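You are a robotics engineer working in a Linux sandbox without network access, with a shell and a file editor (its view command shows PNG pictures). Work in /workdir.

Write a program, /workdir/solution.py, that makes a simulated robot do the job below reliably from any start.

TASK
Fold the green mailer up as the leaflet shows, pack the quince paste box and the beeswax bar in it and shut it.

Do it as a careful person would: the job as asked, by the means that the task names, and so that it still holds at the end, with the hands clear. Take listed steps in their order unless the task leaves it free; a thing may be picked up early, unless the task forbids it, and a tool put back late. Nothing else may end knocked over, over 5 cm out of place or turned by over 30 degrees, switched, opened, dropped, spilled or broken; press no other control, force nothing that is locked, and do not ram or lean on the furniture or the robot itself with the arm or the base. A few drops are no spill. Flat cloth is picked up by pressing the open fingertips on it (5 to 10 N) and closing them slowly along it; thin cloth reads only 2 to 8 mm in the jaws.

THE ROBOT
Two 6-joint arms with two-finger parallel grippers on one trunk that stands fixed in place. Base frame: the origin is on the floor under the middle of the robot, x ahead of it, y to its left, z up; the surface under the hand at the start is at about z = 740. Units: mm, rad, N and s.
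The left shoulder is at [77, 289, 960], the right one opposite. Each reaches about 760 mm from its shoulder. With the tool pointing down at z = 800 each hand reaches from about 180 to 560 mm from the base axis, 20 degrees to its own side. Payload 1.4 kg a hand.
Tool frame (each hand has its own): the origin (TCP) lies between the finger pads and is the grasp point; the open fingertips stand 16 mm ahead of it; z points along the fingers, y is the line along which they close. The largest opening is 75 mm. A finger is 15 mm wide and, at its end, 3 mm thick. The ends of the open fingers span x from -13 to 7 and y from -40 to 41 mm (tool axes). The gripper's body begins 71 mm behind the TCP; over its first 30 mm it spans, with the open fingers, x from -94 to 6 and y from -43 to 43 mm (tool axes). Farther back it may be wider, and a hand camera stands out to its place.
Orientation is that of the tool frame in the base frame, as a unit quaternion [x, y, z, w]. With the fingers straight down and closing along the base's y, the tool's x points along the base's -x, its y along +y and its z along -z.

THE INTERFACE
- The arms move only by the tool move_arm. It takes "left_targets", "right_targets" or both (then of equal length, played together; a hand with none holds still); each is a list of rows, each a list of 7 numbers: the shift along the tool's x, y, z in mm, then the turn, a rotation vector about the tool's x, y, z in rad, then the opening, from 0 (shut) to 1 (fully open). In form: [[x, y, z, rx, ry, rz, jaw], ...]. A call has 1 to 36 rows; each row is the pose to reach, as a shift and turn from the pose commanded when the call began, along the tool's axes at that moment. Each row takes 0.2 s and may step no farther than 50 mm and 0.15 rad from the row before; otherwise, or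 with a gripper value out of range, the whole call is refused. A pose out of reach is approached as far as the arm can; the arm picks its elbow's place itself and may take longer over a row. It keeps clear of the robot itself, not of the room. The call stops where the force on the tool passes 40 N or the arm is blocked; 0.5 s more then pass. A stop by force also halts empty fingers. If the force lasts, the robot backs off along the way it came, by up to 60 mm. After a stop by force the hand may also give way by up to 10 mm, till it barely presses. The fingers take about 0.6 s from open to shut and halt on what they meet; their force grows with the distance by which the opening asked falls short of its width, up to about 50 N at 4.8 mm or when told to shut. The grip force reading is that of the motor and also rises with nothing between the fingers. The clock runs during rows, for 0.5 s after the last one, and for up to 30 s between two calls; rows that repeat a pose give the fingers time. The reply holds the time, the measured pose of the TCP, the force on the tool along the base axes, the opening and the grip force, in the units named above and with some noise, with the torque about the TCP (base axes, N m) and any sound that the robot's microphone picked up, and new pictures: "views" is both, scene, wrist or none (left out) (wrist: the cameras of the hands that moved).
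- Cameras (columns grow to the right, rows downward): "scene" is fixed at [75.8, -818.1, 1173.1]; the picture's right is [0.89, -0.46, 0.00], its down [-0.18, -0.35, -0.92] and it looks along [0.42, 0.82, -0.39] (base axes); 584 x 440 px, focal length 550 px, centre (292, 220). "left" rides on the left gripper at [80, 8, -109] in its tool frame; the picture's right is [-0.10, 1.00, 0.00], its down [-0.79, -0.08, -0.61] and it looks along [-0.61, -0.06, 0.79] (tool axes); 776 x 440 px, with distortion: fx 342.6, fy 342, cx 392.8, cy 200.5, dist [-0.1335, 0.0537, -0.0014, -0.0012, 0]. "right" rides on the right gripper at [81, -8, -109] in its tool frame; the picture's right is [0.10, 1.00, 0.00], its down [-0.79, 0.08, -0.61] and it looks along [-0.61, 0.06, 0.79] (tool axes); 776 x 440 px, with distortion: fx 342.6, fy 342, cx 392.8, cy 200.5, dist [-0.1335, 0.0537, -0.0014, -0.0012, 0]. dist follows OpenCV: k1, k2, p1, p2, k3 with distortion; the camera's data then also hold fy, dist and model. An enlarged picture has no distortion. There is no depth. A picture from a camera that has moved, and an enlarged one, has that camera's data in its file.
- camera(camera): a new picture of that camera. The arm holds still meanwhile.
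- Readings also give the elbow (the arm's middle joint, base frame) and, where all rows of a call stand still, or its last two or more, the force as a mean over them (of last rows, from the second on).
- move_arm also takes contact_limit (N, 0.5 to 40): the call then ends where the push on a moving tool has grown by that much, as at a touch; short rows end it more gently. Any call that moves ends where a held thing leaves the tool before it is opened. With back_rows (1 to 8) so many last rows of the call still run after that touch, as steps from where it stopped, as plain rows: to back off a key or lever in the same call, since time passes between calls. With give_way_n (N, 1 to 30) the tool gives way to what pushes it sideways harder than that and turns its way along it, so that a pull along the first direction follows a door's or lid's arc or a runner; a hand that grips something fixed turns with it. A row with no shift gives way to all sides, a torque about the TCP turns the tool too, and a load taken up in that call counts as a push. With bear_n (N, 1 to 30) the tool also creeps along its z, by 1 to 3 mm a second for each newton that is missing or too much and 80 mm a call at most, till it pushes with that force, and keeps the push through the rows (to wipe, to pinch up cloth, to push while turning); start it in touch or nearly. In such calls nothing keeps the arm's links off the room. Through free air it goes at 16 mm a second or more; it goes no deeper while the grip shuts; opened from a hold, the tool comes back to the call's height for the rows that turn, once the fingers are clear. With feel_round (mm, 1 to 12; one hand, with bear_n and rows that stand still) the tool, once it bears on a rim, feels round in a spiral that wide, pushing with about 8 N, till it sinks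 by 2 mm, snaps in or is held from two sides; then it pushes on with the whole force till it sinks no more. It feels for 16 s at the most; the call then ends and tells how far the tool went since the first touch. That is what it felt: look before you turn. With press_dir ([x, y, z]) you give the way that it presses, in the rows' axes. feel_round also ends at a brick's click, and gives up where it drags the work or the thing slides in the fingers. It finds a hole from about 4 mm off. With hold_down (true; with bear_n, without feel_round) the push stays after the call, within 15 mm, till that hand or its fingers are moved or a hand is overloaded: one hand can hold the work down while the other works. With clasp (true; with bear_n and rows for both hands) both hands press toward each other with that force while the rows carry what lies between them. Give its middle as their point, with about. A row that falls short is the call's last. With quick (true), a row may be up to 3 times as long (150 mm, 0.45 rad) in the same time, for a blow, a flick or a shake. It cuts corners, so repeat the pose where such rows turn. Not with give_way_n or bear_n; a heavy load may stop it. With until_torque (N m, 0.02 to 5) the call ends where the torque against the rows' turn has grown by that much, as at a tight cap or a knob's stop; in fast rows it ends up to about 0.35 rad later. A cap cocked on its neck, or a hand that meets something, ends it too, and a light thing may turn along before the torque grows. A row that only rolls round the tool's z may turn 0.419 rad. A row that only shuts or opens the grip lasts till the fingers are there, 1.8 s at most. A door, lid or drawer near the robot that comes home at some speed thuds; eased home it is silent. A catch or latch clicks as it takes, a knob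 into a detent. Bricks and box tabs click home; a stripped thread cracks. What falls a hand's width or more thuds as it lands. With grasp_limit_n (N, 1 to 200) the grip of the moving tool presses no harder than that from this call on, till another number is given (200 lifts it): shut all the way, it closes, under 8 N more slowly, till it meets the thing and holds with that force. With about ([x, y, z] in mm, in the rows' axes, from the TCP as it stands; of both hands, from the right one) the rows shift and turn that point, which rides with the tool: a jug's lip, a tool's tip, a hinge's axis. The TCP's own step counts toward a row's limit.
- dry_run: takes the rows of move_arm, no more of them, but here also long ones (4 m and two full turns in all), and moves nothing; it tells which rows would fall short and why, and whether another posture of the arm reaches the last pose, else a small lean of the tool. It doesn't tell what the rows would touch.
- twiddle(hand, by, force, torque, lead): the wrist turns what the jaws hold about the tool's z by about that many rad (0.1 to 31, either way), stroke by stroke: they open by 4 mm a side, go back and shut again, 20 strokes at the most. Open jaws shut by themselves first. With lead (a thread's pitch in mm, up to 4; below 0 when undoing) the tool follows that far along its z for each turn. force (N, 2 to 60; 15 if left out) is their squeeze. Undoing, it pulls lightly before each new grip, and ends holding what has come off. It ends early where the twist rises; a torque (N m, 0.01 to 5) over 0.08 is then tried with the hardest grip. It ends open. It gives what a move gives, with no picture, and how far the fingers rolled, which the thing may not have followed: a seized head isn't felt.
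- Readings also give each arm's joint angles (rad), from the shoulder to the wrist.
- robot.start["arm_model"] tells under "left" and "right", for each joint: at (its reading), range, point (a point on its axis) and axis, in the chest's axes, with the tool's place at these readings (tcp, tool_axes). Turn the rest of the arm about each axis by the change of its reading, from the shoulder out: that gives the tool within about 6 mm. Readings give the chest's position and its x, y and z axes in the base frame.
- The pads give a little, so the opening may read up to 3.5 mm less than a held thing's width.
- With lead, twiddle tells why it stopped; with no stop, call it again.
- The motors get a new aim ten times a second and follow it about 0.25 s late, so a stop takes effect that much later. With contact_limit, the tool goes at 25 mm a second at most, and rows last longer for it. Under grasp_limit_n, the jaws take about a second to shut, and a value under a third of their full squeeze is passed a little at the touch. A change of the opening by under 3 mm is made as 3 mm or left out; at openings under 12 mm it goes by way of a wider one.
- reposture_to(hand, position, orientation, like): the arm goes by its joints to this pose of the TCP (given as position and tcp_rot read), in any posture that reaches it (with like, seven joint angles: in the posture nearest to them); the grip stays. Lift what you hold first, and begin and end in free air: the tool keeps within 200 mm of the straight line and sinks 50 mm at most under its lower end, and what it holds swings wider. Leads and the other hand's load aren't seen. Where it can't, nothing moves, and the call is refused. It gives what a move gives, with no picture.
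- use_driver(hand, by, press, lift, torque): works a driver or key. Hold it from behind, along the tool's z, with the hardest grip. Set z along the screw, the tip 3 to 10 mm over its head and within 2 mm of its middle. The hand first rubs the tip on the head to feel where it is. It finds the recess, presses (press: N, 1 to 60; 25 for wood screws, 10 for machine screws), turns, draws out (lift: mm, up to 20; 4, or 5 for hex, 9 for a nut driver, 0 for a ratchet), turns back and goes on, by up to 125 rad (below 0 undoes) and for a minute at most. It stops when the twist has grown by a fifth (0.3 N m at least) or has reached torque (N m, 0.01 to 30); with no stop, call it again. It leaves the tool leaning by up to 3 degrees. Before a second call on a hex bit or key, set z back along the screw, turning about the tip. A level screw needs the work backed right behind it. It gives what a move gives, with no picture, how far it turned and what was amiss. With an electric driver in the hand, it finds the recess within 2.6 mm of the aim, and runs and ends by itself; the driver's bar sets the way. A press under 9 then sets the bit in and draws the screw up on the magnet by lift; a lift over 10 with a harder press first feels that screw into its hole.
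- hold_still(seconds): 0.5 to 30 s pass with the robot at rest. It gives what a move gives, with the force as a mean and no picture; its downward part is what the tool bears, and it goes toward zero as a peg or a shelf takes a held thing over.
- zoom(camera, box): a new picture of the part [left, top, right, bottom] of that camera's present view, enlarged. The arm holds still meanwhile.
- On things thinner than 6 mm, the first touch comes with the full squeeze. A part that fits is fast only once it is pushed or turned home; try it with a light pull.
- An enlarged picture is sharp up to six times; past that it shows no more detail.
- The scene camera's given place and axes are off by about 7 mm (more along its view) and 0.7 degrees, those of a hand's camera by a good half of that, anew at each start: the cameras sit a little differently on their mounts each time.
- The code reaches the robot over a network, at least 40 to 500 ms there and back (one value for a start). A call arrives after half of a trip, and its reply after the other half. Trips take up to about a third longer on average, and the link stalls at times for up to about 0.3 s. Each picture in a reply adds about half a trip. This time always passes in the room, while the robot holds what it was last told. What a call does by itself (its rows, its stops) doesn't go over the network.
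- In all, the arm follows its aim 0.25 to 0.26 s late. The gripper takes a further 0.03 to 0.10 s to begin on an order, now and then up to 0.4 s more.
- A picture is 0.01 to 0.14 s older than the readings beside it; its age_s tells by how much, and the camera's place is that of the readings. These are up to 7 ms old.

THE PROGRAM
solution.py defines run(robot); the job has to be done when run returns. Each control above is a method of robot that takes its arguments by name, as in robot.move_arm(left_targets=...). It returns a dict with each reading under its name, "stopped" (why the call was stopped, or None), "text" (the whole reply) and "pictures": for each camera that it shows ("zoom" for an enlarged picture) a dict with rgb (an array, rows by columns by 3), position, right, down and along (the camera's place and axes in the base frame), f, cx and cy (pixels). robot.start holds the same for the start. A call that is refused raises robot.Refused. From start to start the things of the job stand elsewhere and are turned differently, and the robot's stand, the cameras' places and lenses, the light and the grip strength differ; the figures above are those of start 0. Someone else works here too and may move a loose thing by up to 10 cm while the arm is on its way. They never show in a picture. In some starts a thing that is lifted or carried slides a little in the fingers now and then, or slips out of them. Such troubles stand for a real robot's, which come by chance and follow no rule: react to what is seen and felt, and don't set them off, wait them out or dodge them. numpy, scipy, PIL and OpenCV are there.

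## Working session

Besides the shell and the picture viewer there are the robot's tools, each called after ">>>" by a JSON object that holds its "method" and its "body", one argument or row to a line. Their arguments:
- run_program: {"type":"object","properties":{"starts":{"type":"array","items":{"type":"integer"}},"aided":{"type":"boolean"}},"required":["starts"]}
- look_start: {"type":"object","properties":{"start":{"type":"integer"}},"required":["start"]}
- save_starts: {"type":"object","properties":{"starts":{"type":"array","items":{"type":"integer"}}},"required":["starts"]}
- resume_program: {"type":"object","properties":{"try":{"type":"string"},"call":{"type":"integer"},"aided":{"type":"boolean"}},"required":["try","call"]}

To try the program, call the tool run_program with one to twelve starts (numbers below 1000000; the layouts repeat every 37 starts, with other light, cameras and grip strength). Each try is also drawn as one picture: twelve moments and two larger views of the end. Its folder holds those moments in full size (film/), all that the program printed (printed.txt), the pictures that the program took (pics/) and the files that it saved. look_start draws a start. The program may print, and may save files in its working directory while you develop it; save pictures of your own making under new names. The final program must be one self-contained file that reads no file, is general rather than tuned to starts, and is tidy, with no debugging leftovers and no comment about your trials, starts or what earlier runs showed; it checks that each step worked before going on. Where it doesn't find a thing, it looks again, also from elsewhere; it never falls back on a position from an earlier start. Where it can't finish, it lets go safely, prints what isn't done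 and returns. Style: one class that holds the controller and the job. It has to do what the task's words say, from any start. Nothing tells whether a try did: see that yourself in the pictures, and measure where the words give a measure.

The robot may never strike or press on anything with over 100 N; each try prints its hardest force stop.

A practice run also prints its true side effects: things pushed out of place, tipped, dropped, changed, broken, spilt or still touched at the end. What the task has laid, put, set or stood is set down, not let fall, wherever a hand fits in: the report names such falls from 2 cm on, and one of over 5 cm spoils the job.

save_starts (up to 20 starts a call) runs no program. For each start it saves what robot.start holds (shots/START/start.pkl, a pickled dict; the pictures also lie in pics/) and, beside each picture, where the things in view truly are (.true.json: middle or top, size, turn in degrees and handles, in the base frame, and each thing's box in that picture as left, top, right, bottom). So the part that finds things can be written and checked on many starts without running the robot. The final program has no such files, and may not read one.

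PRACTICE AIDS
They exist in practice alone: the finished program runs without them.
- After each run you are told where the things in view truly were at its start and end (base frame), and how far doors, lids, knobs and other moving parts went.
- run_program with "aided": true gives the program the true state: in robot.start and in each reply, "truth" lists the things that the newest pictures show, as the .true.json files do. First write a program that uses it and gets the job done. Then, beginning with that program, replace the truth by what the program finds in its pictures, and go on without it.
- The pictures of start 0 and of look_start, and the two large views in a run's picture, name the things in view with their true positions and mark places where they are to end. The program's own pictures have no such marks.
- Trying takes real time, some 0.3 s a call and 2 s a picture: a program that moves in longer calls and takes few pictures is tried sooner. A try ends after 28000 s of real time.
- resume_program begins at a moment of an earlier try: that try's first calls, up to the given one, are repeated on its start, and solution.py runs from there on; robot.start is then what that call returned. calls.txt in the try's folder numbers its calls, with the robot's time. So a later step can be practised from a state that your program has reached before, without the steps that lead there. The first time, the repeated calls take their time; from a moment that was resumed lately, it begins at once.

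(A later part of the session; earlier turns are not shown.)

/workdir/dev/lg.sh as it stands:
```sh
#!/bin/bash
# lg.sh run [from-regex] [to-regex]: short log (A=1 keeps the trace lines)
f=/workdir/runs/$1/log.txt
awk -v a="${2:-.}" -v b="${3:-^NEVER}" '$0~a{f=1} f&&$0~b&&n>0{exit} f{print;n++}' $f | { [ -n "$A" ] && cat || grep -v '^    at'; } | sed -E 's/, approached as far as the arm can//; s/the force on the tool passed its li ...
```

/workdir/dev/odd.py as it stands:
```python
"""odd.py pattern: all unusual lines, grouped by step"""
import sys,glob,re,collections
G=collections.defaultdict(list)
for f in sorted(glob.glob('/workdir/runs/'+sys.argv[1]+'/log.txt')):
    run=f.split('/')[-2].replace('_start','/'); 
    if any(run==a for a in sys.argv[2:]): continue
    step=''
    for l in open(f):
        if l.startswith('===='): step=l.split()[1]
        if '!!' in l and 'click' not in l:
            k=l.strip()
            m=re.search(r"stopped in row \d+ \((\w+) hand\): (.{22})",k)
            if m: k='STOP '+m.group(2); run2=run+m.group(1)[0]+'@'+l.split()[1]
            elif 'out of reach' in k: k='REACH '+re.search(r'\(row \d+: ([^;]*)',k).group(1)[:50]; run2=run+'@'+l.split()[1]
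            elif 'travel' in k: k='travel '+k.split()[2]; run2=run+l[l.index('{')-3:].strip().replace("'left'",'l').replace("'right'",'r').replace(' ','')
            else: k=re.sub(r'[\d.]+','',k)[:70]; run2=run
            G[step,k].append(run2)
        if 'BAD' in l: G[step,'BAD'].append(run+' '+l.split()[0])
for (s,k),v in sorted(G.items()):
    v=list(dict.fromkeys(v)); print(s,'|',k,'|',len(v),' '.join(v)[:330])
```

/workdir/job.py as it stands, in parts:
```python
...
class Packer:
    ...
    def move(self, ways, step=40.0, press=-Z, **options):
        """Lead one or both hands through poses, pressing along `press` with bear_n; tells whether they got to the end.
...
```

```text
truly, parts that move: green mailer left wall top turns from 90 (shut) to 0 (open) degrees: 0 at the start, -0.1 to 99.2 on the way, 92.2 at the end; green mailer left inner wall turns from 90 (shut) to 0 (open) degrees: 0 at the start, -0.1 to 107.8 on the way, 87.2 at the end; green mailer left outer wall turns from 90 (shut) to 0 (open) degrees: -0 at the start, -0 to 90.5 on the way, 89.6 at the end; green mailer left back ear turns from 90 (shut) to 0 (open) degrees: 0 at the start, -29.3 to 158.2 on the way, 89.5 at the end; green mailer left lid wing turns from 90 (shut) to 0 (open) degrees: 0 at the start, -1.2 to 172 on the way, 94 at the end; green mailer left front ear turns from 90 (shut) to 0 (open) degrees: -0 at the start, -29.8 to 155.2 on the way, 89.5 at the end; green mailer back wall turns from 90 (shut) to 0 (open) degrees: -0 at the start, -0 to 148.4 on the way, 90.8 at the end; green mailer lid turns from 90 (shut) to 0 (open) degrees: -0 at the start, -29.5 to 91.5 on the way, 91.5 at the end

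start 37: the program ran to its end; ended at 837 s after 612 calls; force stops 1, the hardest at 40 N; side effects: none; picture: runs/075_start37/film.png
truly, at the start (base frame, mm): green mailer middle [433.0, -103.0, 741.0], turned -14.0 degrees; quince paste box middle [486.0, 309.0, 749.0], turned 53.0 degrees; green mailer inside top [434.0, -99.0, 743.0], turned -14.0 degrees; beeswax bar middle [346.0, -350.0, 749.0], turned -18.0 degrees; green mailer left lid wing middle [371.0, 101.0, 741.0], turned to 0.0 degrees (shut 90.0, open 0.0); green mailer left back ear middle [338.0, 14.0, 741.0], turned to 0.0 degrees (shut 90.0, open 0.0); green mailer lid middle [478.0, 73.0, 741.0], turned to -0.0 degrees (shut 90.0, open 0.0); green mailer left wall top middle [272.0, -62.0, 741.0], turned to 0.0 degrees (shut 90.0, open 0.0); green mailer left outer wall middle [306.0, -71.0, 741.0], turned to -0.0 degrees (shut 90.0, open 0.0); green mailer left inner wall middle [237.0, -53.0, 741.0], turned to 0.0 degrees (shut 90.0, open 0.0); green mailer back wall middle [456.0, -14.0, 741.0], turned to -0.0 degrees (shut 90.0, open 0.0); green mailer tuck flap middle [499.0, 156.0, 741.0], turned to -0.0 degrees (shut 90.0, open 0.0); green mailer left front ear middle [293.0, -161.0, 741.0], turned to -0.0 degrees (shut 90.0, open 0.0); green mailer front wall middle [411.0, -192.0, 741.0], turned to 0.0 degrees (shut 90.0, open 0.0); green mailer right lid wing middle [586.0, 45.0, 741.0], turned to 0.0 degrees (shut 90.0, open 0.0); green mailer right front ear middle [528.0, -221.0, 741.0], turned to -0.0 degrees (shut 90.0, open 0.0)
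truly, at the end (base frame, mm): green mailer middle [417.0, 8.0, 741.0], turned -89.0 degrees; green mailer left wall top middle [416.0, 103.0, 806.0], turned to 93.9 degrees (shut 90.0, open 0.0); green mailer right wall top middle [418.0, -87.0, 806.0], turned to 93.3 degrees (shut 90.0, open 0.0); green mailer left outer wall middle [416.0, 107.0, 774.0], turned to 89.6 degrees (shut 90.0, open 0.0); green mailer left inner wall middle [416.0, 100.0, 774.0], turned to 85.5 degrees (shut 90.0, open 0.0); green mailer right outer wall middle [418.0, -90.0, 774.0], turned to 89.6 degrees (shut 90.0, open 0.0); green mailer left lid wing middle [417.0, 93.0, 780.0], turned to 94.7 degrees (shut 90.0, open 0.0); green mailer right inner wall middle [418.0, -83.0, 774.0], turned to 86.1 degrees (shut 90.0, open 0.0); green mailer right lid wing middle [419.0, -77.0, 780.0], turned to 95.1 degrees (shut 90.0, open 0.0); green mailer lid middle [418.0, 8.0, 804.0], turned to 91.5 degrees (shut 90.0, open 0.0); green mailer front wall middle [358.0, 8.0, 774.0], turned to 89.4 degrees (shut 90.0, open 0.0); green mailer tuck flap middle [361.0, 8.0, 773.0], turned to 88.1 degrees (shut 90.0, open 0.0); green mailer back wall middle [475.0, 9.0, 774.0], turned to 90.8 degrees (shut 90.0, open 0.0)
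truly, parts that move: green mailer left lid wing turns from 90 (shut) to 0 (open) degrees: 0 at the start, -1.6 to 172 on the way, 94.7 at the end; green mailer left back ear turns from 90 (shut) to 0 (open) degrees: 0 at the start, -38.8 to 156.8 on the way, 89.5 at the end; green mailer lid turns from 90 (shut) to 0 (open) degrees: -0 at the start, -33.5 to 91.5 on the way, 91.5 at the end; green mailer left wall top turns from 90 (shut) to 0 (open) degrees: 0 at the start, -1.4 to 98.9 on the way, 93.9 at the end; green mailer left outer wall turns from 90 (shut) to 0 (open) degrees: -0 at the start, -0 to 90.5 on the way, 89.6 at the end; green mailer left inner wall turns from 90 (shut) to 0 (open) degrees: 0 at the start, -0.1 to 110 on the way, 85.5 at the end; green mailer back wall turns from 90 (shut) to 0 (open) degrees: -0 at the start, -0.1 to 150.7 on the way, 90.8 at the end; green mailer tuck flap turns from 90 (shut) to 0 (open) degrees: -0 at the start, -0 to 115.3 on the way, 88.1 at the end

start 38: the program ran to its end; ended at 871 s after 640 calls; force stops 3, the hardest at 41 N; side effects: none; picture: runs/075_start38/film.png
truly, at the start (base frame, mm): green mailer middle [279.0, 91.0, 741.0], turned -77.0 degrees; quince paste box middle [381.0, 347.0, 749.0], turned -132.0 degrees; green mailer inside top [283.0, 92.0, 743.0], turned -77.0 degrees; beeswax bar middle [475.0, -203.0, 749.0], turned 108.0 degrees; green mailer left back ear middle [340.0, 230.0, 741.0], turned to 0.0 degrees (shut 90.0, open 0.0); green mailer left outer wall middle [250.0, 219.0, 741.0], turned to -0.0 degrees (shut 90.0, open 0.0); green mailer left wall top middle [242.0, 254.0, 741.0], turned to 0.0 degrees (shut 90.0, open 0.0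); green mailer left inner wall middle [235.0, 289.0, 741.0], turned to 0.0 degrees (shut 90.0, open 0.0); green mailer left lid wing middle [432.0, 240.0, 741.0], turned to 0.0 degrees (shut 90.0, open 0.0); green mailer back wall middle [368.0, 112.0, 741.0], turned to -0.0 degrees (shut 90.0, open 0.0); green mailer left front ear middle [164.0, 190.0, 741.0], turned to -0.0 degrees (shut 90.0, open 0.0); green mailer lid middle [456.0, 131.0, 741.0], turned to -0.0 degrees (shut 90.0, open 0.0); green mailer front wall middle [190.0, 71.0, 741.0], turned to 0.0 degrees (shut 90.0, open 0.0); green mailer right inner wall middle [323.0, -106.0, 741.0], turned to 0.0 degrees (shut 90.0, open 0.0); green mailer tuck flap middle [540.0, 150.0, 741.0], turned to -0.0 degrees (shut 90.0, open 0.0); green mailer right back ear middle [394.0, -7.0, 741.0], turned to 0.0 degrees (shut 90.0, open 0.0)
truly, at the end (base frame, mm): green mailer middle [407.0, -12.0, 741.0], turned -88.0 degrees; green mailer right wall top middle [411.0, -108.0, 806.0], turned to 93.1 degrees (shut 90.0, open 0.0); green mailer left wall top middle [404.0, 83.0, 806.0], turned to 92.0 degrees (shut 90.0, open 0.0); green mailer right outer wall middle [411.0, -111.0, 774.0], turned to 89.6 degrees (shut 90.0, open 0.0); green mailer right inner wall middle [411.0, -104.0, 774.0], turned to 86.3 degrees (shut 90.0, open 0.0); green mailer right lid wing middle [412.0, -97.0, 780.0], turned to 95.1 degrees (shut 90.0, open 0.0); green mailer left outer wall middle [403.0, 86.0, 774.0], turned to 89.6 degrees (shut 90.0, open 0.0); green mailer left inner wall middle [404.0, 79.0, 774.0], turned to 87.4 degrees (shut 90.0, open 0.0); green mailer left lid wing middle [405.0, 72.0, 780.0], turned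 to 95.1 degrees (shut 90.0, open 0.0); green mailer front wall middle [348.0, -15.0, 774.0], turned to 89.4 degrees (shut 90.0, open 0.0); green mailer tuck flap middle [351.0, -15.0, 773.0], turned to 88.1 degrees (shut 90.0, open 0.0); green mailer lid middle [408.0, -12.0, 804.0], turned to 91.5 degrees (shut 90.0, open 0.0); green mailer back wall middle [466.0, -10.0, 774.0], turned to 90.8 degrees (shut 90.0, open 0.0); leaflet middle [706.0, 74.0, 873.0], turned -88.0 degrees
truly, parts that move: green mailer left back ear turns from 90 (shut) to 0 (open) degrees: 0 at the start, -34.3 to 157.7 on the way, 89.5 at the end; green mailer left outer wall turns from 90 (shut) to 0 (open) degrees: -0 at the start, -0 to 90.5 on the way, 89.6 at the end; green mailer left wall top turns from 90 (shut) to 0 (open) degrees: 0 at the start, -0.1 to 99.3 on the way, 92 at the end; green mailer left inner wall turns from 90 (shut) to 0 (open) degrees: 0 at the start, -0.1 to 111.6 on the way, 87.4 at the end; green mailer left lid wing turns from 90 (shut) to 0 (open) degrees: 0 at the start, -1.5 to 172 on the way, 95.1 at the end; green mailer back wall turns from 90 (shut) to 0 (open) degrees: -0 at the start, -0.1 to 149.6 on the way, 90.8 at the end; green mailer left front ear turns from 90 (shut) to 0 (open) degrees: -0 at the start, -30.3 to 157.7 on the way, 89.5 at the end; green mailer lid turns from 90 (shut) to 0 (open) degrees: -0 at the start, -31.9 to 91.5 on the way, 91.5 at the end

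start 41: the program ran to its end; ended at 876 s after 608 calls; force stops 0; side effects: none; picture: runs/075_start41/film.png
truly, at the start (base frame, mm): green mailer middle [395.0, -9.0, 741.0], turned -99.0 degrees; quince paste box middle [544.0, 204.0, 749.0], turned 60.0 degrees; green mailer inside top [399.0, -9.0, 743.0], turned -99.0 degrees; beeswax bar middle [527.0, -245.0, 749.0], turned 70.0 degrees; green mailer right inner wall middle [364.0, -208.0, 741.0], turned to 0.0 degrees (shut 90.0, open 0.0); green mailer left inner wall middle [427.0, 191.0, 741.0], turned to 0.0 degrees (shut 90.0, open 0.0); green mailer right wall top middle [369.0, -174.0, 741.0], turned to 0.0 degrees (shut 90.0, open 0.0); green mailer left wall top middle [421.0, 156.0, 741.0], turned to 0.0 degrees (shut 90.0, open 0.0); green mailer right outer wall middle [375.0, -138.0, 741.0], turned to -0.0 degrees (shut 90.0, open 0.0); green mailer left front ear middle [325.0, 125.0, 741.0], turned to -0.0 degrees (shut 90.0, open 0.0)
truly, at the end (base frame, mm): green mailer middle [436.0, -5.0, 741.0], turned -88.0 degrees; green mailer right wall top middle [440.0, -100.0, 806.0], turned to 93.2 degrees (shut 90.0, open 0.0); green mailer right outer wall middle [441.0, -104.0, 774.0], turned to 89.6 degrees (shut 90.0, open 0.0); green mailer left wall top middle [432.0, 90.0, 806.0], turned to 91.9 degrees (shut 90.0, open 0.0); green mailer right inner wall middle [440.0, -97.0, 774.0], turned to 86.2 degrees (shut 90.0, open 0.0); green mailer right lid wing middle [441.0, -90.0, 780.0], turned to 95.3 degrees (shut 90.0, open 0.0); green mailer left outer wall middle [432.0, 93.0, 774.0], turned to 89.6 degrees (shut 90.0, open 0.0); green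 mailer left inner wall middle [432.0, 86.0, 774.0], turned to 87.4 degrees (shut 90.0, open 0.0); green mailer left lid wing middle [434.0, 80.0, 780.0], turned to 93.6 degrees (shut 90.0, open 0.0); green mailer front wall middle [377.0, -8.0, 774.0], turned to 89.6 degrees (shut 90.0, open 0.0); green mailer tuck flap middle [380.0, -8.0, 773.0], turned to 88.1 degrees (shut 90.0, open 0.0); green mailer lid middle [437.0, -5.0, 804.0], turned to 91.5 degrees (shut 90.0, open 0.0); green mailer back wall middle [495.0, -3.0, 774.0], turned to 90.8 degrees (shut 90.0, open 0.0)
truly, parts that move: green mailer right inner wall turns from 90 (shut) to 0 (open) degrees: 0 at the start, -0.1 to 112.9 on the way, 86.2 at the end; green mailer left inner wall turns from 90 (shut) to 0 (open) degrees: 0 at the start, 0 to 112.1 on the way, 87.4 at the end; green mailer right wall top turns from 90 (shut) to 0 (open) degrees: 0 at the start, -0.1 to 99 on the way, 93.2 at the end; green mailer left wall top turns from 90 (shut) to 0 (open) degrees: 0 at the start, -0.9 to 95.6 on the way, 91.9 at the end; green mailer right outer wall turns from 90 (shut) to 0 (open) degrees: -0 at the start, -0 to 90.5 on the way, 89.6 at the end; green mailer left front ear turns from 90 (shut) to 0 (open) degrees: -0 at the start, -43.5 to 156.5 on the way, 89.5 at the end; green mailer right front ear turns from 90 (shut) to 0 (open) degrees: -0 at the start, -43.5 to 157.3 on the way, 89.5 at the end; green mailer left outer wall turns from 90 (shut) to 0 (open) degrees: -0 at the start, -0 to 90.5 on the way, 89.6 at the end

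start 43: the program ran to its end; ended at 960 s after 627 calls; force stops 3, the hardest at 40 N; side effects: none; picture: runs/075_start43/film.png
truly, at the start (base frame, mm): green mailer middle [305.0, 28.0, 741.0], turned -68.0 degrees; quince paste box middle [508.0, 252.0, 749.0], turned 176.0 degrees; green mailer inside top [309.0, 30.0, 743.0], turned -68.0 degrees; beeswax bar middle [328.0, -264.0, 749.0], turned 132.0 degrees; green mailer right outer wall middle [355.0, -93.0, 741.0], turned to -0.0 degrees (shut 90.0, open 0.0); green mailer right front ear middle [268.0, -118.0, 741.0], turned to -0.0 degrees (shut 90.0, open 0.0); green mailer right wall top middle [369.0, -126.0, 741.0], turned to 0.0 degrees (shut 90.0, open 0.0); green mailer right inner wall middle [382.0, -158.0, 741.0], turned to 0.0 degrees (shut 90.0, open 0.0); green mailer right back ear middle [435.0, -49.0, 741.0], turned to 0.0 degrees (shut 90.0, open 0.0); green mailer front wall middle [221.0, -6.0, 741.0], turned to 0.0 degrees (shut 90.0, open 0.0); green mailer back wall middle [390.0, 63.0, 741.0], turned to -0.0 degrees (shut 90.0, open 0.0); green mailer right lid wing middle [516.0, -5.0, 741.0], turned to 0.0 degrees (shut 90.0, open 0.0); green mailer left front ear middle [176.0, 106.0, 741.0], turned to -0.0 degrees (shut 90.0, open 0.0); green mailer lid middle [473.0, 98.0, 741.0], turned to -0.0 degrees (shut 90.0, open 0.0); green mailer left outer wall middle [255.0, 150.0, 741.0], turned to -0.0 degrees (shut 90.0, open 0.0); green mailer left back ear middle [342.0, 175.0, 741.0], turned to 0.0 degrees (shut 90.0, open 0.0)
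truly, at the end (base frame, mm): green mailer middle [416.0, -2.0, 741.0], turned -89.0 degrees; green mailer left wall top middle [415.0, 93.0, 806.0], turned to 92.0 degrees (shut 90.0, open 0.0); green mailer right wall top middle [417.0, -98.0, 806.0], turned to 93.2 degrees (shut 90.0, open 0.0); green mailer left outer wall middle [415.0, 96.0, 774.0], turned to 89.6 degrees (shut 90.0, open 0.0); green mailer right outer wall middle [417.0, -101.0, 774.0], turned to 89.6 degrees (shut 90.0, open 0.0); green mailer left inner wall middle [415.0, 89.0, 774.0], turned to 87.3 degrees (shut 90.0, open 0.0); green mailer left lid wing middle [416.0, 83.0, 780.0], turned to 94.2 degrees (shut 90.0, open 0.0); green mailer right inner wall middle [417.0, -94.0, 774.0], turned to 86.1 degrees (shut 90.0, open 0.0); green mailer right lid wing middle [418.0, -87.0, 780.0], turned to 95.4 degrees (shut 90.0, open 0.0); green mailer lid middle [417.0, -2.0, 804.0], turned to 91.5 degrees (shut 90.0, open 0.0); green mailer front wall middle [357.0, -3.0, 774.0], turned to 89.5 degrees (shut 90.0, open 0.0); green mailer tuck flap middle [360.0, -3.0, 773.0], turned to 88.1 degrees (shut 90.0, open 0.0); green mailer back wall middle [475.0, -2.0, 774.0], turned to 90.8 degrees (shut 90.0, open 0.0)
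truly, parts that move: green mailer right outer wall turns from 90 (shut) to 0 (open) degrees: -0 at the start, -0.1 to 90.5 on the way, 89.6 at the end; green mailer right front ear turns from 90 (shut) to 0 (open) degrees: -0 at the start, -45.1 to 159.2 on the way, 89.5 at the end; green mailer right wall top turns from 90 (shut) to 0 (open) degrees: 0 at the start, -1.4 to 98.7 on the way, 93.2 at the end; green mailer right inner wall turns from 90 (shut) to 0 (open) degrees: 0 at the start, -0.1 to 110.8 on the way, 86.1 at the end; green mailer right back ear turns from 90 (shut) to 0 (open) degrees: 0 at the start, -40.4 to 155.6 on the way, 89.5 at the end; green mailer front wall turns from 90 (shut) to 0 (open) degrees: 0 at the start, 0 to 152.5 on the way, 89.5 at the end; green mailer back wall turns from 90 (shut) to 0 (open) degrees: -0 at the start, -0.1 to 151.1 on the way, 90.8 at the end; green mailer right lid wing turns from 90 (shut) to 0 (open) degrees: 0 at the start, -1 to 172 on the way, 95.4 at the end

start 45: the program ran to its end; ended at 1082 s after 604 calls; force stops 2, the hardest at 40 N; side effects: none; picture: runs/075_start45/film.png
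truly, at the start (base frame, mm): green mailer middle [438.0, 55.0, 741.0], turned -114.0 degrees; quince paste box middle [488.0, 378.0, 749.0], turned 94.0 degrees; green mailer inside top [442.0, 53.0, 743.0], turned -114.0 degrees; beeswax bar middle [529.0, -341.0, 749.0], turned 67.0 degrees; green mailer left front ear middle [404.0, 202.0, 741.0], turned to -0.0 degrees (shut 90.0, open 0.0); green mailer left inner wall middle [519.0, 240.0, 741.0], turned to 0.0 degrees (shut 90.0, open 0.0); green mailer right inner wall middle [357.0, -131.0, 741.0], turned to 0.0 degrees (shut 90.0, open 0.0); green mailer left wall top middle [505.0, 207.0, 741.0], turned to 0.0 degrees (shut 90.0, open 0.0)
truly, at the end (base frame, mm): green mailer middle [420.0, -14.0, 741.0], turned -91.0 degrees; green mailer right wall top middle [419.0, -109.0, 806.0], turned to 93.0 degrees (shut 90.0, open 0.0); green mailer left wall top middle [421.0, 81.0, 806.0], turned to 91.9 degrees (shut 90.0, open 0.0); green mailer right outer wall middle [419.0, -112.0, 774.0], turned to 89.6 degrees (shut 90.0, open 0.0); green mailer right inner wall middle [419.0, -105.0, 774.0], turned to 86.4 degrees (shut 90.0, open 0.0); green mailer left outer wall middle [421.0, 85.0, 774.0], turned to 89.6 degrees (shut 90.0, open 0.0); green mailer right lid wing middle [420.0, -98.0, 780.0], turned to 96.8 degrees (shut 90.0, open 0.0); green mailer left inner wall middle [421.0, 78.0, 774.0], turned to 87.5 degrees (shut 90.0, open 0.0); green mailer left lid wing middle [422.0, 71.0, 780.0], turned to 95.3 degrees (shut 90.0, open 0.0); green mailer front wall middle [361.0, -13.0, 774.0], turned to 89.4 degrees (shut 90.0, open 0.0); green mailer tuck flap middle [364.0, -13.0, 773.0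], turned to 88.1 degrees (shut 90.0, open 0.0); green mailer lid middle [421.0, -14.0, 804.0], turned to 91.5 degrees (shut 90.0, open 0.0); green mailer back wall middle [479.0, -14.0, 774.0], turned to 90.8 degrees (shut 90.0, open 0.0)
truly, parts that move: green mailer left front ear turns from 90 (shut) to 0 (open) degrees: -0 at the start, -47.7 to 154.4 on the way, 89.5 at the end; green mailer left inner wall turns from 90 (shut) to 0 (open) degrees: 0 at the start, -0.1 to 112.6 on the way, 87.5 at the end; green mailer right inner wall turns from 90 (shut) to 0 (open) degrees: 0 at the start, -0.2 to 112.7 on the way, 86.4 at the end; green mailer left wall top turns from 90 (shut) to 0 (open) degrees: 0 at the start, -0.5 to 98.5 on the way, 91.9 at the end; green mailer right wall top turns from 90 (shut) to 0 (open) degrees: 0 at the start, -0.2 to 99 on the way, 93 at the end; green mailer front wall turns from 90 (shut) to 0 (open) degrees: 0 at the start, 0 to 153.3 on the way, 89.4 at the end; green mailer right outer wall turns from 90 (shut) to 0 (open) degrees: -0 at the start, -0 to 90.5 on the way, 89.6 at the end; green mailer right front ear turns from 90 (shut) to 0 (open) degrees: -0 at the start, -47.7 to 163.5 on the way, 89.5 at the end

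start 47: the program ran to its end; ended at 887 s after 607 calls; force stops 1, the hardest at 40 N; side effects: none; picture: runs/075_start47/film.png
truly, at the start (base frame, mm): green mailer middle [445.0, -118.0, 741.0], turned 31.0 degrees; quince paste box middle [608.0, 191.0, 749.0], turned 109.0 degrees; green mailer inside top [443.0, -114.0, 743.0], turned 31.0 degrees; beeswax bar middle [526.0, -414.0, 749.0], turned -122.0 degrees; green mailer left inner wall middle [272.0, -222.0, 741.0], turned to -0.0 degrees (shut 90.0, open 0.0); green mailer tuck flap middle [307.0, 112.0, 741.0], turned to -0.0 degrees (shut 90.0, open 0.0); green mailer left front ear middle [388.0, -257.0, 741.0], turned to -0.0 degrees (shut 90.0, open 0.0); green mailer left wall top middle [302.0, -204.0, 741.0], turned to -0.0 degrees (shut 90.0, open 0.0); green mailer left outer wall middle [333.0, -185.0, 741.0], turned to -0.0 degrees (shut 90.0, open 0.0); green mailer right lid wing middle [447.0, 96.0, 741.0], turned to 0.0 degrees (shut 90.0, open 0.0); green mailer lid middle [352.0, 38.0, 741.0], turned to -0.0 degrees (shut 90.0, open 0.0)
truly, at the end (base frame, mm): green mailer middle [434.0, -6.0, 741.0], turned -89.0 degrees; green mailer right wall top middle [435.0, -101.0, 806.0], turned to 93.2 degrees (shut 90.0, open 0.0); green mailer right outer wall middle [435.0, -104.0, 774.0], turned to 89.6 degrees (shut 90.0, open 0.0); green mailer left wall top middle [433.0, 89.0, 806.0], turned to 92.1 degrees (shut 90.0, open 0.0); green mailer right inner wall middle [435.0, -97.0, 774.0], turned to 86.1 degrees (shut 90.0, open 0.0); green mailer right lid wing middle [436.0, -91.0, 780.0], turned to 95.2 degrees (shut 90.0, open 0.0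); green mailer left outer wall middle [433.0, 93.0, 774.0], turned to 89.6 degrees (shut 90.0, open 0.0); green mailer left inner wall middle [433.0, 85.0, 774.0], turned to 87.2 degrees (shut 90.0, open 0.0); green mailer left lid wing middle [434.0, 79.0, 780.0], turned to 94.7 degrees (shut 90.0, open 0.0); green mailer front wall middle [375.0, -7.0, 774.0], turned to 89.4 degrees (shut 90.0, open 0.0); green mailer tuck flap middle [378.0, -7.0, 773.0], turned to 88.1 degrees (shut 90.0, open 0.0); green mailer lid middle [435.0, -6.0, 804.0], turned to 91.5 degrees (shut 90.0, open 0.0); green mailer back wall middle [492.0, -5.0, 774.0], turned to 90.8 degrees (shut 90.0, open 0.0)
truly, parts that move: green mailer left inner wall turns from 90 (shut) to 0 (open) degrees: -0 at the start, -0.2 to 111.3 on the way, 87.2 at the end; green mailer tuck flap turns from 90 (shut) to 0 (open) degrees: -0 at the start, -0.6 to 119.3 on the way, 88.1 at the end; green mailer left front ear turns from 90 (shut) to 0 (open) degrees: -0 at the start, -37.3 to 155.6 on the way, 89.5 at the end; green mailer left wall top turns from 90 (shut) to 0 (open) degrees: -0 at the start, -0.3 to 98.8 on the way, 92.1 at the end; green mailer left outer wall turns from 90 (shut) to 0 (open) degrees: -0 at the start, -0 to 90.5 on the way, 89.6 at the end; green mailer right lid wing turns from 90 (shut) to 0 (open) degrees: 0 at the start, -1.5 to 172 on the way, 95.2 at the end; green mailer lid turns from 90 (shut) to 0 (open) degrees: -0 at the start, -32.4 to 91.5 on the way, 91.5 at the end; green mailer left back ear turns from 90 (shut) to 0 (open) degrees: 0 at the start, -39.6 to 158.1 on the way, 89.5 at the end

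start 48: the program ran to its end; ended at 973 s after 651 calls; force stops 0; side effects: none; picture: runs/075_start48/film.png
truly, at the start (base frame, mm): green mailer middle [324.0, -78.0, 741.0], turned -68.0 degrees; quince paste box middle [320.0, 281.0, 749.0], turned -91.0 degrees; green mailer inside top [327.0, -77.0, 743.0], turned -68.0 degrees; beeswax bar middle [283.0, -449.0, 749.0], turned 76.0 degrees; green mailer left outer wall middle [275.0, 43.0, 741.0], turned to -0.0 degrees (shut 90.0, open 0.0); green mailer left wall top middle [261.0, 77.0, 741.0], turned to 0.0 degrees (shut 90.0, open 0.0); green mailer left front ear middle [195.0, 1.0, 741.0], turned to -0.0 degrees (shut 90.0, open 0.0); green mailer left inner wall middle [248.0, 109.0, 741.0], turned to 0.0 degrees (shut 90.0, open 0.0); green mailer left back ear middle [362.0, 68.0, 741.0], turned to 0.0 degrees (shut 90.0, open 0.0); green mailer right inner wall middle [399.0, -266.0, 741.0], turned to 0.0 degrees (shut 90.0, open 0.0); green mailer right wall top middle [386.0, -233.0, 741.0], turned to 0.0 degrees (shut 90.0, open 0.0); green mailer front wall middle [239.0, -112.0, 741.0], turned to 0.0 degrees (shut 90.0, open 0.0); green mailer right outer wall middle [373.0, -200.0, 741.0], turned to -0.0 degrees (shut 90.0, open 0.0); green mailer right front ear middle [285.0, -224.0, 741.0], turned to -0.0 degrees (shut 90.0, open 0.0); green mailer back wall middle [409.0, -44.0, 741.0], turned to -0.0 degrees (shut 90.0, open 0.0); green mailer left lid wing middle [451.0, 93.0, 741.0], turned to 0.0 degrees (shut 90.0, open 0.0)
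truly, at the end (base frame, mm): green mailer middle [423.0, -2.0, 741.0], turned -91.0 degrees; green mailer right wall top middle [421.0, -97.0, 806.0], turned to 93.2 degrees (shut 90.0, open 0.0); green mailer left wall top middle [424.0, 93.0, 806.0], turned to 93.2 degrees (shut 90.0, open 0.0); green mailer right outer wall middle [421.0, -101.0, 774.0], turned to 89.6 degrees (shut 90.0, open 0.0); green mailer right inner wall middle [421.0, -94.0, 774.0], turned to 86.2 degrees (shut 90.0, open 0.0); green mailer left outer wall middle [424.0, 96.0, 774.0], turned to 89.6 degrees (shut 90.0, open 0.0); green mailer right lid wing middle [423.0, -88.0, 780.0], turned to 93.9 degrees (shut 90.0, open 0.0); green mailer left inner wall middle [424.0, 89.0, 774.0], turned to 86.1 degrees (shut 90.0, open 0.0); green mailer left lid wing middle [425.0, 83.0, 780.0], turned to 93.2 degrees (shut 90.0, open 0.0); green mailer lid middle [423.0, -2.0, 804.0], turned to 91.5 degrees (shut 90.0, open 0.0); green mailer front wall middle [363.0, -1.0, 774.0], turned to 89.5 degrees (shut 90.0, open 0.0); green mailer tuck flap middle [366.0, -1.0, 773.0], turned to 88.1 degrees (shut 90.0, open 0.0); green mailer back wall middle [481.0, -3.0, 774.0], turned to 90.8 degrees (shut 90.0, open 0.0); notebook middle [740.0, 420.0, 746.0], turned -96.0 degrees; leaflet middle [721.0, -96.0, 873.0], turned -98.0 degrees
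truly, parts that move: green mailer left outer wall turns from 90 (shut) to 0 (open) degrees: -0 at the start, -0 to 90.5 on the way, 89.6 at the end; green mailer left wall top turns from 90 (shut) to 0 (open) degrees: 0 at the start, 0 to 99.3 on the way, 93.2 at the end; green mailer left front ear turns from 90 (shut) to 0 (open) degrees: -0 at the start, -33.4 to 155.3 on the way, 89.5 at the end; green mailer left inner wall turns from 90 (shut) to 0 (open) degrees: 0 at the start, 0 to 113.1 on the way, 86.1 at the end; green mailer left back ear turns from 90 (shut) to 0 (open) degrees: 0 at the start, -50.5 to 157.2 on the way, 89.5 at the end; green mailer right inner wall turns from 90 (shut) to 0 (open) degrees: 0 at the start, -0.1 to 111.9 on the way, 86.2 at the end; green mailer right wall top turns from 90 (shut) to 0 (open) degrees: 0 at the start, -0.1 to 99.4 on the way, 93.2 at the end; green mailer front wall turns from 90 (shut) to 0 (open) degrees: 0 at the start, 0 to 149.7 on the way, 89.5 at the end

start 50: the program ran to its end; ended at 1022 s after 630 calls; force stops 2, the hardest at 40 N; side effects: none; picture: runs/075_start50/film.png
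truly, at the start (base frame, mm): green mailer middle [444.0, 84.0, 741.0], turned -56.0 degrees; quince paste box middle [458.0, 395.0, 749.0], turned -163.0 degrees; green mailer inside top [448.0, 86.0, 743.0], turned -56.0 degrees; beeswax bar middle [530.0, -339.0, 749.0], turned -37.0 degrees; green mailer left outer wall middle [371.0, 193.0, 741.0], turned to -0.0 degrees (shut 90.0, open 0.0); green mailer left wall top middle [351.0, 222.0, 741.0], turned to 0.0 degrees (shut 90.0, open 0.0); green mailer left inner wall middle [331.0, 252.0, 741.0], turned to 0.0 degrees (shut 90.0, open 0.0); green mailer left back ear middle [451.0, 235.0, 741.0], turned to 0.0 degrees (shut 90.0, open 0.0); green mailer left front ear middle [302.0, 134.0, 741.0], turned to -0.0 degrees (shut 90.0, open 0.0); green mailer back wall middle [520.0, 135.0, 741.0], turned to -0.0 degrees (shut 90.0, open 0.0); green mailer front wall middle [368.0, 33.0, 741.0], turned to 0.0 degrees (shut 90.0, open 0.0); green mailer left lid wing middle [533.0, 278.0, 741.0], turned to 0.0 degrees (shut 90.0, open 0.0); green mailer lid middle [595.0, 185.0, 741.0], turned to -0.0 degrees (shut 90.0, open 0.0); green mailer right outer wall middle [517.0, -25.0, 741.0], turned to -0.0 degrees (shut 90.0, open 0.0); green mailer right back ear middle [587.0, 34.0, 741.0], turned to 0.0 degrees (shut 90.0, open 0.0); green mailer right front ear middle [437.0, -67.0, 741.0], turned to -0.0 degrees (shut 90.0, open 0.0)
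truly, at the end (base frame, mm): green mailer middle [435.0, 3.0, 741.0], turned -89.0 degrees; green mailer left wall top middle [434.0, 98.0, 806.0], turned to 93.3 degrees (shut 90.0, open 0.0); green mailer right wall top middle [436.0, -92.0, 806.0], turned to 92.2 degrees (shut 90.0, open 0.0); green mailer left outer wall middle [434.0, 101.0, 774.0], turned to 89.6 degrees (shut 90.0, open 0.0); green mailer right outer wall middle [437.0, -96.0, 774.0], turned to 89.6 degrees (shut 90.0, open 0.0); green mailer left inner wall middle [434.0, 94.0, 774.0], turned to 86.1 degrees (shut 90.0, open 0.0); green mailer left lid wing middle [435.0, 88.0, 780.0], turned to 94.4 degrees (shut 90.0, open 0.0); green mailer right inner wall middle [436.0, -88.0, 774.0], turned to 87.2 degrees (shut 90.0, open 0.0); green mailer right lid wing middle [437.0, -81.0, 780.0], turned to 96.2 degrees (shut 90.0, open 0.0); green mailer front wall middle [376.0, 2.0, 774.0], turned to 89.5 degrees (shut 90.0, open 0.0); green mailer lid middle [436.0, 3.0, 804.0], turned to 91.5 degrees (shut 90.0, open 0.0); green mailer tuck flap middle [379.0, 2.0, 773.0], turned to 88.1 degrees (shut 90.0, open 0.0); green mailer back wall middle [494.0, 4.0, 774.0], turned to 90.8 degrees (shut 90.0, open 0.0)
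truly, parts that move: green mailer left outer wall turns from 90 (shut) to 0 (open) degrees: -0 at the start, -0 to 90.4 on the way, 89.6 at the end; green mailer left wall top turns from 90 (shut) to 0 (open) degrees: 0 at the start, -1.1 to 99.3 on the way, 93.3 at the end; green mailer left inner wall turns from 90 (shut) to 0 (open) degrees: 0 at the start, -0.1 to 111.2 on the way, 86.1 at the end; green mailer left back ear turns from 90 (shut) to 0 (open) degrees: 0 at the start, -39.7 to 157.9 on the way, 89.5 at the end; green mailer left front ear turns from 90 (shut) to 0 (open) degrees: -0 at the start, -28.6 to 155.3 on the way, 89.5 at the end; green mailer back wall turns from 90 (shut) to 0 (open) degrees: -0 at the start, -0 to 150.9 on the way, 90.8 at the end; green mailer front wall turns from 90 (shut) to 0 (open) degrees: 0 at the start, 0 to 148.7 on the way, 89.5 at the end; green mailer left lid wing turns from 90 (shut) to 0 (open) degrees: 0 at the start, -1.5 to 172 on the way, 94.4 at the end

start 53: the program ran to its end; ended at 984 s after 600 calls; force stops 1, the hardest at 40 N; side effects: none; picture: runs/075_start53/film.png
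truly, at the start (base frame, mm): green mailer middle [513.0, -86.0, 741.0], turned 139.0 degrees; quince paste box middle [369.0, 291.0, 749.0], turned 55.0 degrees; green mailer inside top [511.0, -89.0, 743.0], turned 139.0 degrees; beeswax bar middle [591.0, -377.0, 749.0], turned 52.0 degrees; green mailer right lid wing middle [310.0, -150.0, 741.0], turned to 0.0 degrees (shut 90.0, open 0.0); green mailer lid middle [395.0, -223.0, 741.0], turned to -0.0 degrees (shut 90.0, open 0.0); green mailer right inner wall middle [360.0, 47.0, 741.0], turned to 0.0 degrees (shut 90.0, open 0.0); green mailer right wall top middle [387.0, 24.0, 741.0], turned to 0.0 degrees (shut 90.0, open 0.0); green mailer tuck flap middle [338.0, -288.0, 741.0], turned to -0.0 degrees (shut 90.0, open 0.0); green mailer right back ear middle [363.0, -74.0, 741.0], turned to 0.0 degrees (shut 90.0, open 0.0); green mailer back wall middle [453.0, -155.0, 741.0], turned to -0.0 degrees (shut 90.0, open 0.0); green mailer right outer wall middle [414.0, 0.0, 741.0], turned to -0.0 degrees (shut 90.0, open 0.0); green mailer right front ear middle [481.0, 62.0, 741.0], turned to -0.0 degrees (shut 90.0, open 0.0); green mailer left lid wing middle [478.0, -296.0, 741.0], turned to 0.0 degrees (shut 90.0, open 0.0); green mailer left back ear middle [546.0, -233.0, 741.0], turned to 0.0 degrees (shut 90.0, open 0.0); green mailer left outer wall middle [612.0, -171.0, 741.0], turned to -0.0 degrees (shut 90.0, open 0.0)
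truly, at the end (base frame, mm): green mailer middle [423.0, -6.0, 741.0], turned -91.0 degrees; green mailer right wall top middle [422.0, -101.0, 806.0], turned to 93.4 degrees (shut 90.0, open 0.0); green mailer left wall top middle [424.0, 89.0, 806.0], turned to 91.3 degrees (shut 90.0, open 0.0); green mailer right outer wall middle [422.0, -104.0, 774.0], turned to 89.6 degrees (shut 90.0, open 0.0); green mailer right inner wall middle [422.0, -97.0, 774.0], turned to 85.9 degrees (shut 90.0, open 0.0); green mailer left outer wall middle [424.0, 93.0, 774.0], turned to 89.6 degrees (shut 90.0, open 0.0); green mailer right lid wing middle [423.0, -91.0, 780.0], turned to 95.5 degrees (shut 90.0, open 0.0); green mailer left inner wall middle [424.0, 86.0, 774.0], turned to 88.1 degrees (shut 90.0, open 0.0); green mailer left lid wing middle [425.0, 79.0, 780.0], turned to 95.3 degrees (shut 90.0, open 0.0); green mailer front wall middle [363.0, -5.0, 774.0], turned to 89.4 degrees (shut 90.0, open 0.0); green mailer lid middle [423.0, -6.0, 804.0], turned to 91.5 degrees (shut 90.0, open 0.0); green mailer tuck flap middle [367.0, -5.0, 773.0], turned to 88.1 degrees (shut 90.0, open 0.0); green mailer back wall middle [481.0, -7.0, 774.0], turned to 90.8 degrees (shut 90.0, open 0.0)
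truly, parts that move: green mailer right lid wing turns from 90 (shut) to 0 (open) degrees: 0 at the start, 0 to 172 on the way, 95.5 at the end; green mailer lid turns from 90 (shut) to 0 (open) degrees: -0 at the start, -29.7 to 91.5 on the way, 91.5 at the end; green mailer right inner wall turns from 90 (shut) to 0 (open) degrees: 0 at the start, -0.1 to 110.9 on the way, 85.9 at the end; green mailer right wall top turns from 90 (shut) to 0 (open) degrees: 0 at the start, -1.4 to 99.2 on the way, 93.4 at the end; green mailer tuck flap turns from 90 (shut) to 0 (open) degrees: -0 at the start, -0.4 to 115.7 on the way, 88.1 at the end; green mailer right back ear turns from 90 (shut) to 0 (open) degrees: 0 at the start, -30 to 158.2 on the way, 89.5 at the end; green mailer back wall turns from 90 (shut) to 0 (open) degrees: -0 at the start, -0 to 148.6 on the way, 90.8 at the end; green mailer right outer wall turns from 90 (shut) to 0 (open) degrees: -0 at the start, -0 to 90.4 on the way, 89.6 at the end
```

```bash
cd /workdir; cp job.py dev/job_075.py
python3 dev/odd.py '075_*' | grep -v "travel spread_out"; grep -h contains runs/075_*/log.txt | cut -c1-60 | paste - - ; for f in runs/075_*/log.txt; do echo $(basename $(dirname $f)) $(grep "====" $f | awk '{print $2}' | sort | uniq -c | awk '($2~/drag|draw|swing_home|stand_up|roll_side|raise_side|carry_in|bend_tuck|^fold_wing$|tuck_in|^fold_ear$|steady|lay_out/){printf "%s=%s ",$2,$1}') $(grep calib $f | cut -c1-20); done
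```

```text
drag | STOP the force on the tool  | 1 075/38l@54
fold_back | !!   ['the left forearm leant on something, up to  N'] | 5 075/16 075/41 075/45 075/53 075/7
fold_back | !!   ['the right forearm leant on something, up to  N'] | 7 075/17 075/37 075/38 075/43 075/47 075/48 075/50
fold_ear | REACH the arm can't take that pose from this posture | 1 075/16@191
fold_front | STOP the force on the tool  | 4 075/37l@58 075/38l@101 075/38l@119 075/50l@67
fold_wing | BAD | 1 075/50 look39
park | STOP the held thing left th | 1 075/48r@33
raise_side | STOP the force on the tool  | 8 075/17l@320 075/43r@267 075/43r@271 075/43l@344 075/45r@251 075/47r@258 075/50r@254 075/53r@251
roll_side | REACH the arm would meet the other arm | 2 075/17@372 075/17@373
roll_side | STOP the force on the tool  | 1 075/45l@370
steady | BAD | 2 075/16 look16 075/16 look17
tuck_in | STOP the held thing left th | 8 075/17l@585 075/37l@590 075/38l@622 075/41l@590 075/43l@609 075/48l@633 075/50l@612 075/7l@618
  contains True [-29.5  -0.4  12. ] 0 1.0	  contains True [34.2  4.7 12. ] 0 2.0
  contains True [-32.    3.7  12. ] 0 -1.0	  contains True [29.8  4.1 12. ] 0 -1.0
  contains True [-29.7   3.6  12. ] 0 1.0	  contains True [30.1  5.8 12. ] 0 2.0
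  contains True [-31.5   1.3  12. ] 0 179.0	  contains True [31.4 -1.6 12. ] 0 0.0
  contains True [-32.    2.3  12. ] 0 1.0	  contains True [30.9  5.4 12. ] 0 2.0
  contains True [-29.9   4.6  12. ] 0 179.0	  contains True [30.7  0.  12. ] 0 180.0
  contains True [-28.6   4.6  12. ] 0 -2.0	  contains True [33.  4. 12.] 0 -1.0
  contains True [-29.7   1.   12. ] 0 179.0	  contains True [29.3  5.  12. ] 0 -179.0
  contains True [-32.6   4.6  12. ] 0 180.0	  contains True [31.4  6.2 12. ] 0 -179.0
  contains True [-29.7   6.4  12. ] 0 -179.0	  contains True [32.4  4.  12. ] 0 2.0
  contains True [-31.6  -0.5  12. ] 0 -2.0	  contains True [32.2  3.4 12. ] 0 -1.0
  contains True [-32.3   1.   12. ] 0 -179.0	  contains True [29.1  3.5 12. ] 0 -179.0
075_start16 bend_tuck=1 carry_in=2 drag=2 fold_ear=4 fold_wing=2 lay_out=1 raise_side=2 roll_side=2 stand_up=2 steady=4 swing_home=3 tuck_in=1 calib [0.73, 0.79] {
075_start17 bend_tuck=1 carry_in=2 drag=2 fold_ear=4 fold_wing=2 lay_out=1 raise_side=2 roll_side=2 stand_up=2 steady=4 swing_home=2 tuck_in=1 calib [0.66, 0.88] {
075_start37 bend_tuck=1 carry_in=2 drag=1 fold_ear=4 fold_wing=2 lay_out=1 raise_side=2 roll_side=2 stand_up=2 steady=4 swing_home=3 tuck_in=1 calib [0.67, 0.76] {
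075_start38 bend_tuck=1 carry_in=2 drag=4 fold_ear=4 fold_wing=2 lay_out=1 raise_side=2 roll_side=2 stand_up=2 steady=4 swing_home=2 tuck_in=1 calib [0.54, 0.93] { calib [0.71, 0.81] {
075_start41 bend_tuck=1 carry_in=2 drag=3 fold_ear=4 fold_wing=2 lay_out=1 raise_side=2 roll_side=2 stand_up=2 steady=4 swing_home=2 tuck_in=1 calib [0.7, 0.86] {'
075_start43 bend_tuck=1 carry_in=2 drag=2 fold_ear=4 fold_wing=2 lay_out=1 raise_side=2 roll_side=2 stand_up=2 steady=4 swing_home=2 tuck_in=1 calib [0.38, 0.86] { calib [0.73, 0.82] {
075_start45 bend_tuck=1 carry_in=2 drag=2 fold_ear=4 fold_wing=2 lay_out=1 raise_side=2 roll_side=2 stand_up=2 steady=4 swing_home=2 tuck_in=1 calib [0.89, 0.84] {
075_start47 bend_tuck=1 carry_in=2 drag=1 fold_ear=4 fold_wing=2 lay_out=1 raise_side=2 roll_side=2 stand_up=2 steady=4 swing_home=2 tuck_in=1 calib [0.54, 0.85] { calib [0.84, 0.79] {
075_start48 bend_tuck=1 carry_in=2 drag=2 fold_ear=4 fold_wing=2 lay_out=1 raise_side=2 roll_side=3 stand_up=2 steady=4 swing_home=2 tuck_in=1 calib [0.65, 0.92] { calib [0.8, 0.79] {'
075_start50 bend_tuck=1 carry_in=2 drag=2 fold_ear=4 fold_wing=2 lay_out=1 raise_side=2 roll_side=2 stand_up=2 steady=4 swing_home=3 tuck_in=1 calib [0.83, 0.84] {
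075_start53 bend_tuck=1 carry_in=2 drag=2 fold_ear=4 fold_wing=2 lay_out=1 raise_side=2 roll_side=2 stand_up=2 steady=4 swing_home=2 tuck_in=1 calib [0.77, 0.78] {
075_start7 bend_tuck=1 carry_in=2 drag=2 draw=2 fold_ear=4 fold_wing=2 lay_out=1 raise_side=2 roll_side=2 stand_up=2 steady=4 swing_home=2 tuck_in=1 calib [0.9, 0.84] {'
```

```bash
cd /workdir; W=200 dev/lg.sh 075_start16 '==== fold_ears' '==== stand_up' | cut -c1-200; echo; W=200 dev/lg.sh 075_start48 '==== park' '==== lay_out'; echo; grep -B3 -A6 "look39" runs/075_start50/log.txt | cut -c1-170;  echo; grep -B6 -A8 "!! 372" runs/075_start17/log.txt | cut -c1-170; python3 dev/lk.py 075_start16 16 17 18
```

```text
==== fold_ears  call 149 t223
==== steady 1 24 call 149 t223
  look12 r+l [0.82] [426,-7,-92] err [1,0,-1] front=90(90) back=83(82) lid=-2(-2) | 
  lean l [-53,-15,3] lag [2,2,-6] F [-5,-5,24] open 0.0
==== fold_ear 1 1 right left call 158 t235
==== fold_ear 1 -1 right left call 168 t249
  look13 r [0.84] [426,-9,-92] err [0,-3,0] front=73(82) back=73(73) lid=-3(-2) Rbe=89(89) Rfe=85(88) | Rbe=89 Rfe=88 back=73 front=82
==== steady -1 24 call 181 t268
  look14 l+r [0.51,0.51] [426,-6,-92] err [1,0,-1] front=80(82) back=73(73) lid=-3(-2) | 
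  lean r [52,-14,1] lag [-1,1,-6] F [6,-6,25] open 0.0
==== fold_ear -1 1 left right call 190 t280
  !! 191 281.9 ["left hand out of reach: row 6 (row 6: the arm can't take that pose from this posture; short by 5.0 mm and 0.0 rad)"]
==== fold_ear -1 -1 left right call 200 t294
  look15 l [0.77] [429,0,-92] err [4,7,-1] front=81(82) back=77(76) lid=-4(-2) Lbe=87(86) Lfe=89(92) | back=76 Lbe=86 Lfe=92
==== fold_sides  call 213 t312
==== fold_side -1 call 213 t312
==== steady -1 26 call 213 t312
  look16 l+r [0.41,0.41] [429,0,-92] err [4,7,-1] front=81(82) back=77(76) lid=-4(-2) |   ** BAD
  look17 l+r [0.47,0.47] [429,0,-92] err [4,7,-1] front=81(82) back=77(76) lid=-4(-2) |   ** BAD
  look18 l+r [0.8] [428,-1,-92] err [3,6,-1] front=80(82) back=76(76) lid=-2(-2) | 
  look19 l+r [0.52,0.52] [427,-5,-92] err [2,1,-1] front=78(82) back=79(76) lid=-7(-2) | 
  lean r [52,-15,1] lag [-1,2,-6] F [5,-7,25] open 0.0

==== park quince paste box call 16 t15
  take l [-336,134,6] lag [0,1,0] F [2,0,1] open 47.9
  took quince paste box left [324.7 286.8 740. ] truth [322.9 282.7 -91.1] 47.7
  set_down l [-453,314,8] lag [2,1,-1] F [0,-2,1] open 47.7
==== park beeswax bar call 26 t40
  take r [334,-178,6] lag [0,0,0] F [2,1,0] open 41.6
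  took beeswax bar right [ 284.6 -453.9  740. ] truth [ 282.3 -448.2   75.9] 41.6
  !! 33 54.1 ['stopped in row 7 (right hand): the held thing left the tool; the commanded pose is now the measured one']
  take r [357,-137,4] lag [-2,0,3] F [-2,-2,1] open 41.8
  took beeswax bar right [ 330.9 -460.8  740. ] truth [ 329.2 -455.3  104.9] 41.6
  set_down r [404,-30,9] lag [-3,2,-1] F [0,0,0] open 41.6

  #521 traced off [0, -3, -1] tilt 0 back=89 Lw=96 lid=-5
  #522 fold_wing off [0, -3, -1] tilt 0 
  look38 l+r [0.81] [437, 9, -89] err [2, -1, -1] lid=-5(-5) | 
  look39 l+r [0.49, 0.48] [437, 9, -89] err [2, -1, -1] lid=-5(-4) |   ** BAD
  look40 l+r [0.65, 0.65] [436, 7, -88] err [0, -2, 0] lid=-6(-4) | 
    at [-68, -60, 74] err [-1, 1, 2] lag [-1, 1, -5] F [-1, 0, 1]
    at [-23, -62, 39] err [0, -1, -2] lag [-1, 2, -3] F [-1, -1, 2]
  pinch_front l [-23, -61, 39] lag [-1, 1, -3] F [-1, -3, 2] open 2.3
  lean l [-18, -61, 37] lag [-6, 1, -4] F [-6, -4, 14] open 2.3
  look41 r [0.9] [438, 6, -88] err [1, 2, 0] lid=-5(-4) | 

    at [53, -10, 65] err [0, -1, -1] lag [-1, 2, 0] F [3, -3, 4] holder [-53, -13, 2] [-3, -2, 20]
    at [56, -8, 46] err [-2, 0, -1] lag [1, 2, 1] F [0, 0, 0] holder [-53, -13, 2] [-3, -3, 19]
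    at [63, -7, 33] err [-3, 1, 3] lag [4, 1, -2] F [1, -2, 2] holder [-53, -13, 2] [-3, -3, 19]
    at [73, -7, 22] err [-2, 2, 0] lag [7, -1, -3] F [1, -3, 4] holder [-53, -13, 2] [-3, -3, 19]
  #369 traced off [-2, -1, -1] tilt 0 Ro=89 Rr=98 Ri=63
  roll_side r [91, -8, 23] lag [6, -2, -1] F [7, -2, 6] open 10.4
  !! 372 540.0 ['right hand out of reach, approached as far as the arm can: row 3 (row 3: the arm would meet the other arm; short by 6.0 mm and 0.0 rad)']
  !! 373 541.8 ['right hand out of reach, approached as far as the arm can: row 1 (row 1: the arm would meet the other arm; short by 8.0 mm and 0.052 rad)']
  !! 376 547.6 ['heard: click, click']
  roll_side r [84, -11, 68] lag [1, 1, -1] F [2, -2, 5] open 0.0
  roll_side r [81, -11, 66] lag [4, 1, -4] F [5, -1, 10] open 0.0
  roll_side r [79, -12, 64] lag [6, 2, -7] F [12, -3, 19] open 0.0
  leave_ridge r [80, -11, 65] lag [5, 1, -2] F [5, 1, 6] open 0.0
  look24 l+r [0.88] [450, 5, -90] err [3, -2, 1] front=88(89) back=90(89) lid=-4(-2) Ro=92(90) | Rr=93 Ri=86
==== pack_goods  call 385 t 559.8 03:30:44
```

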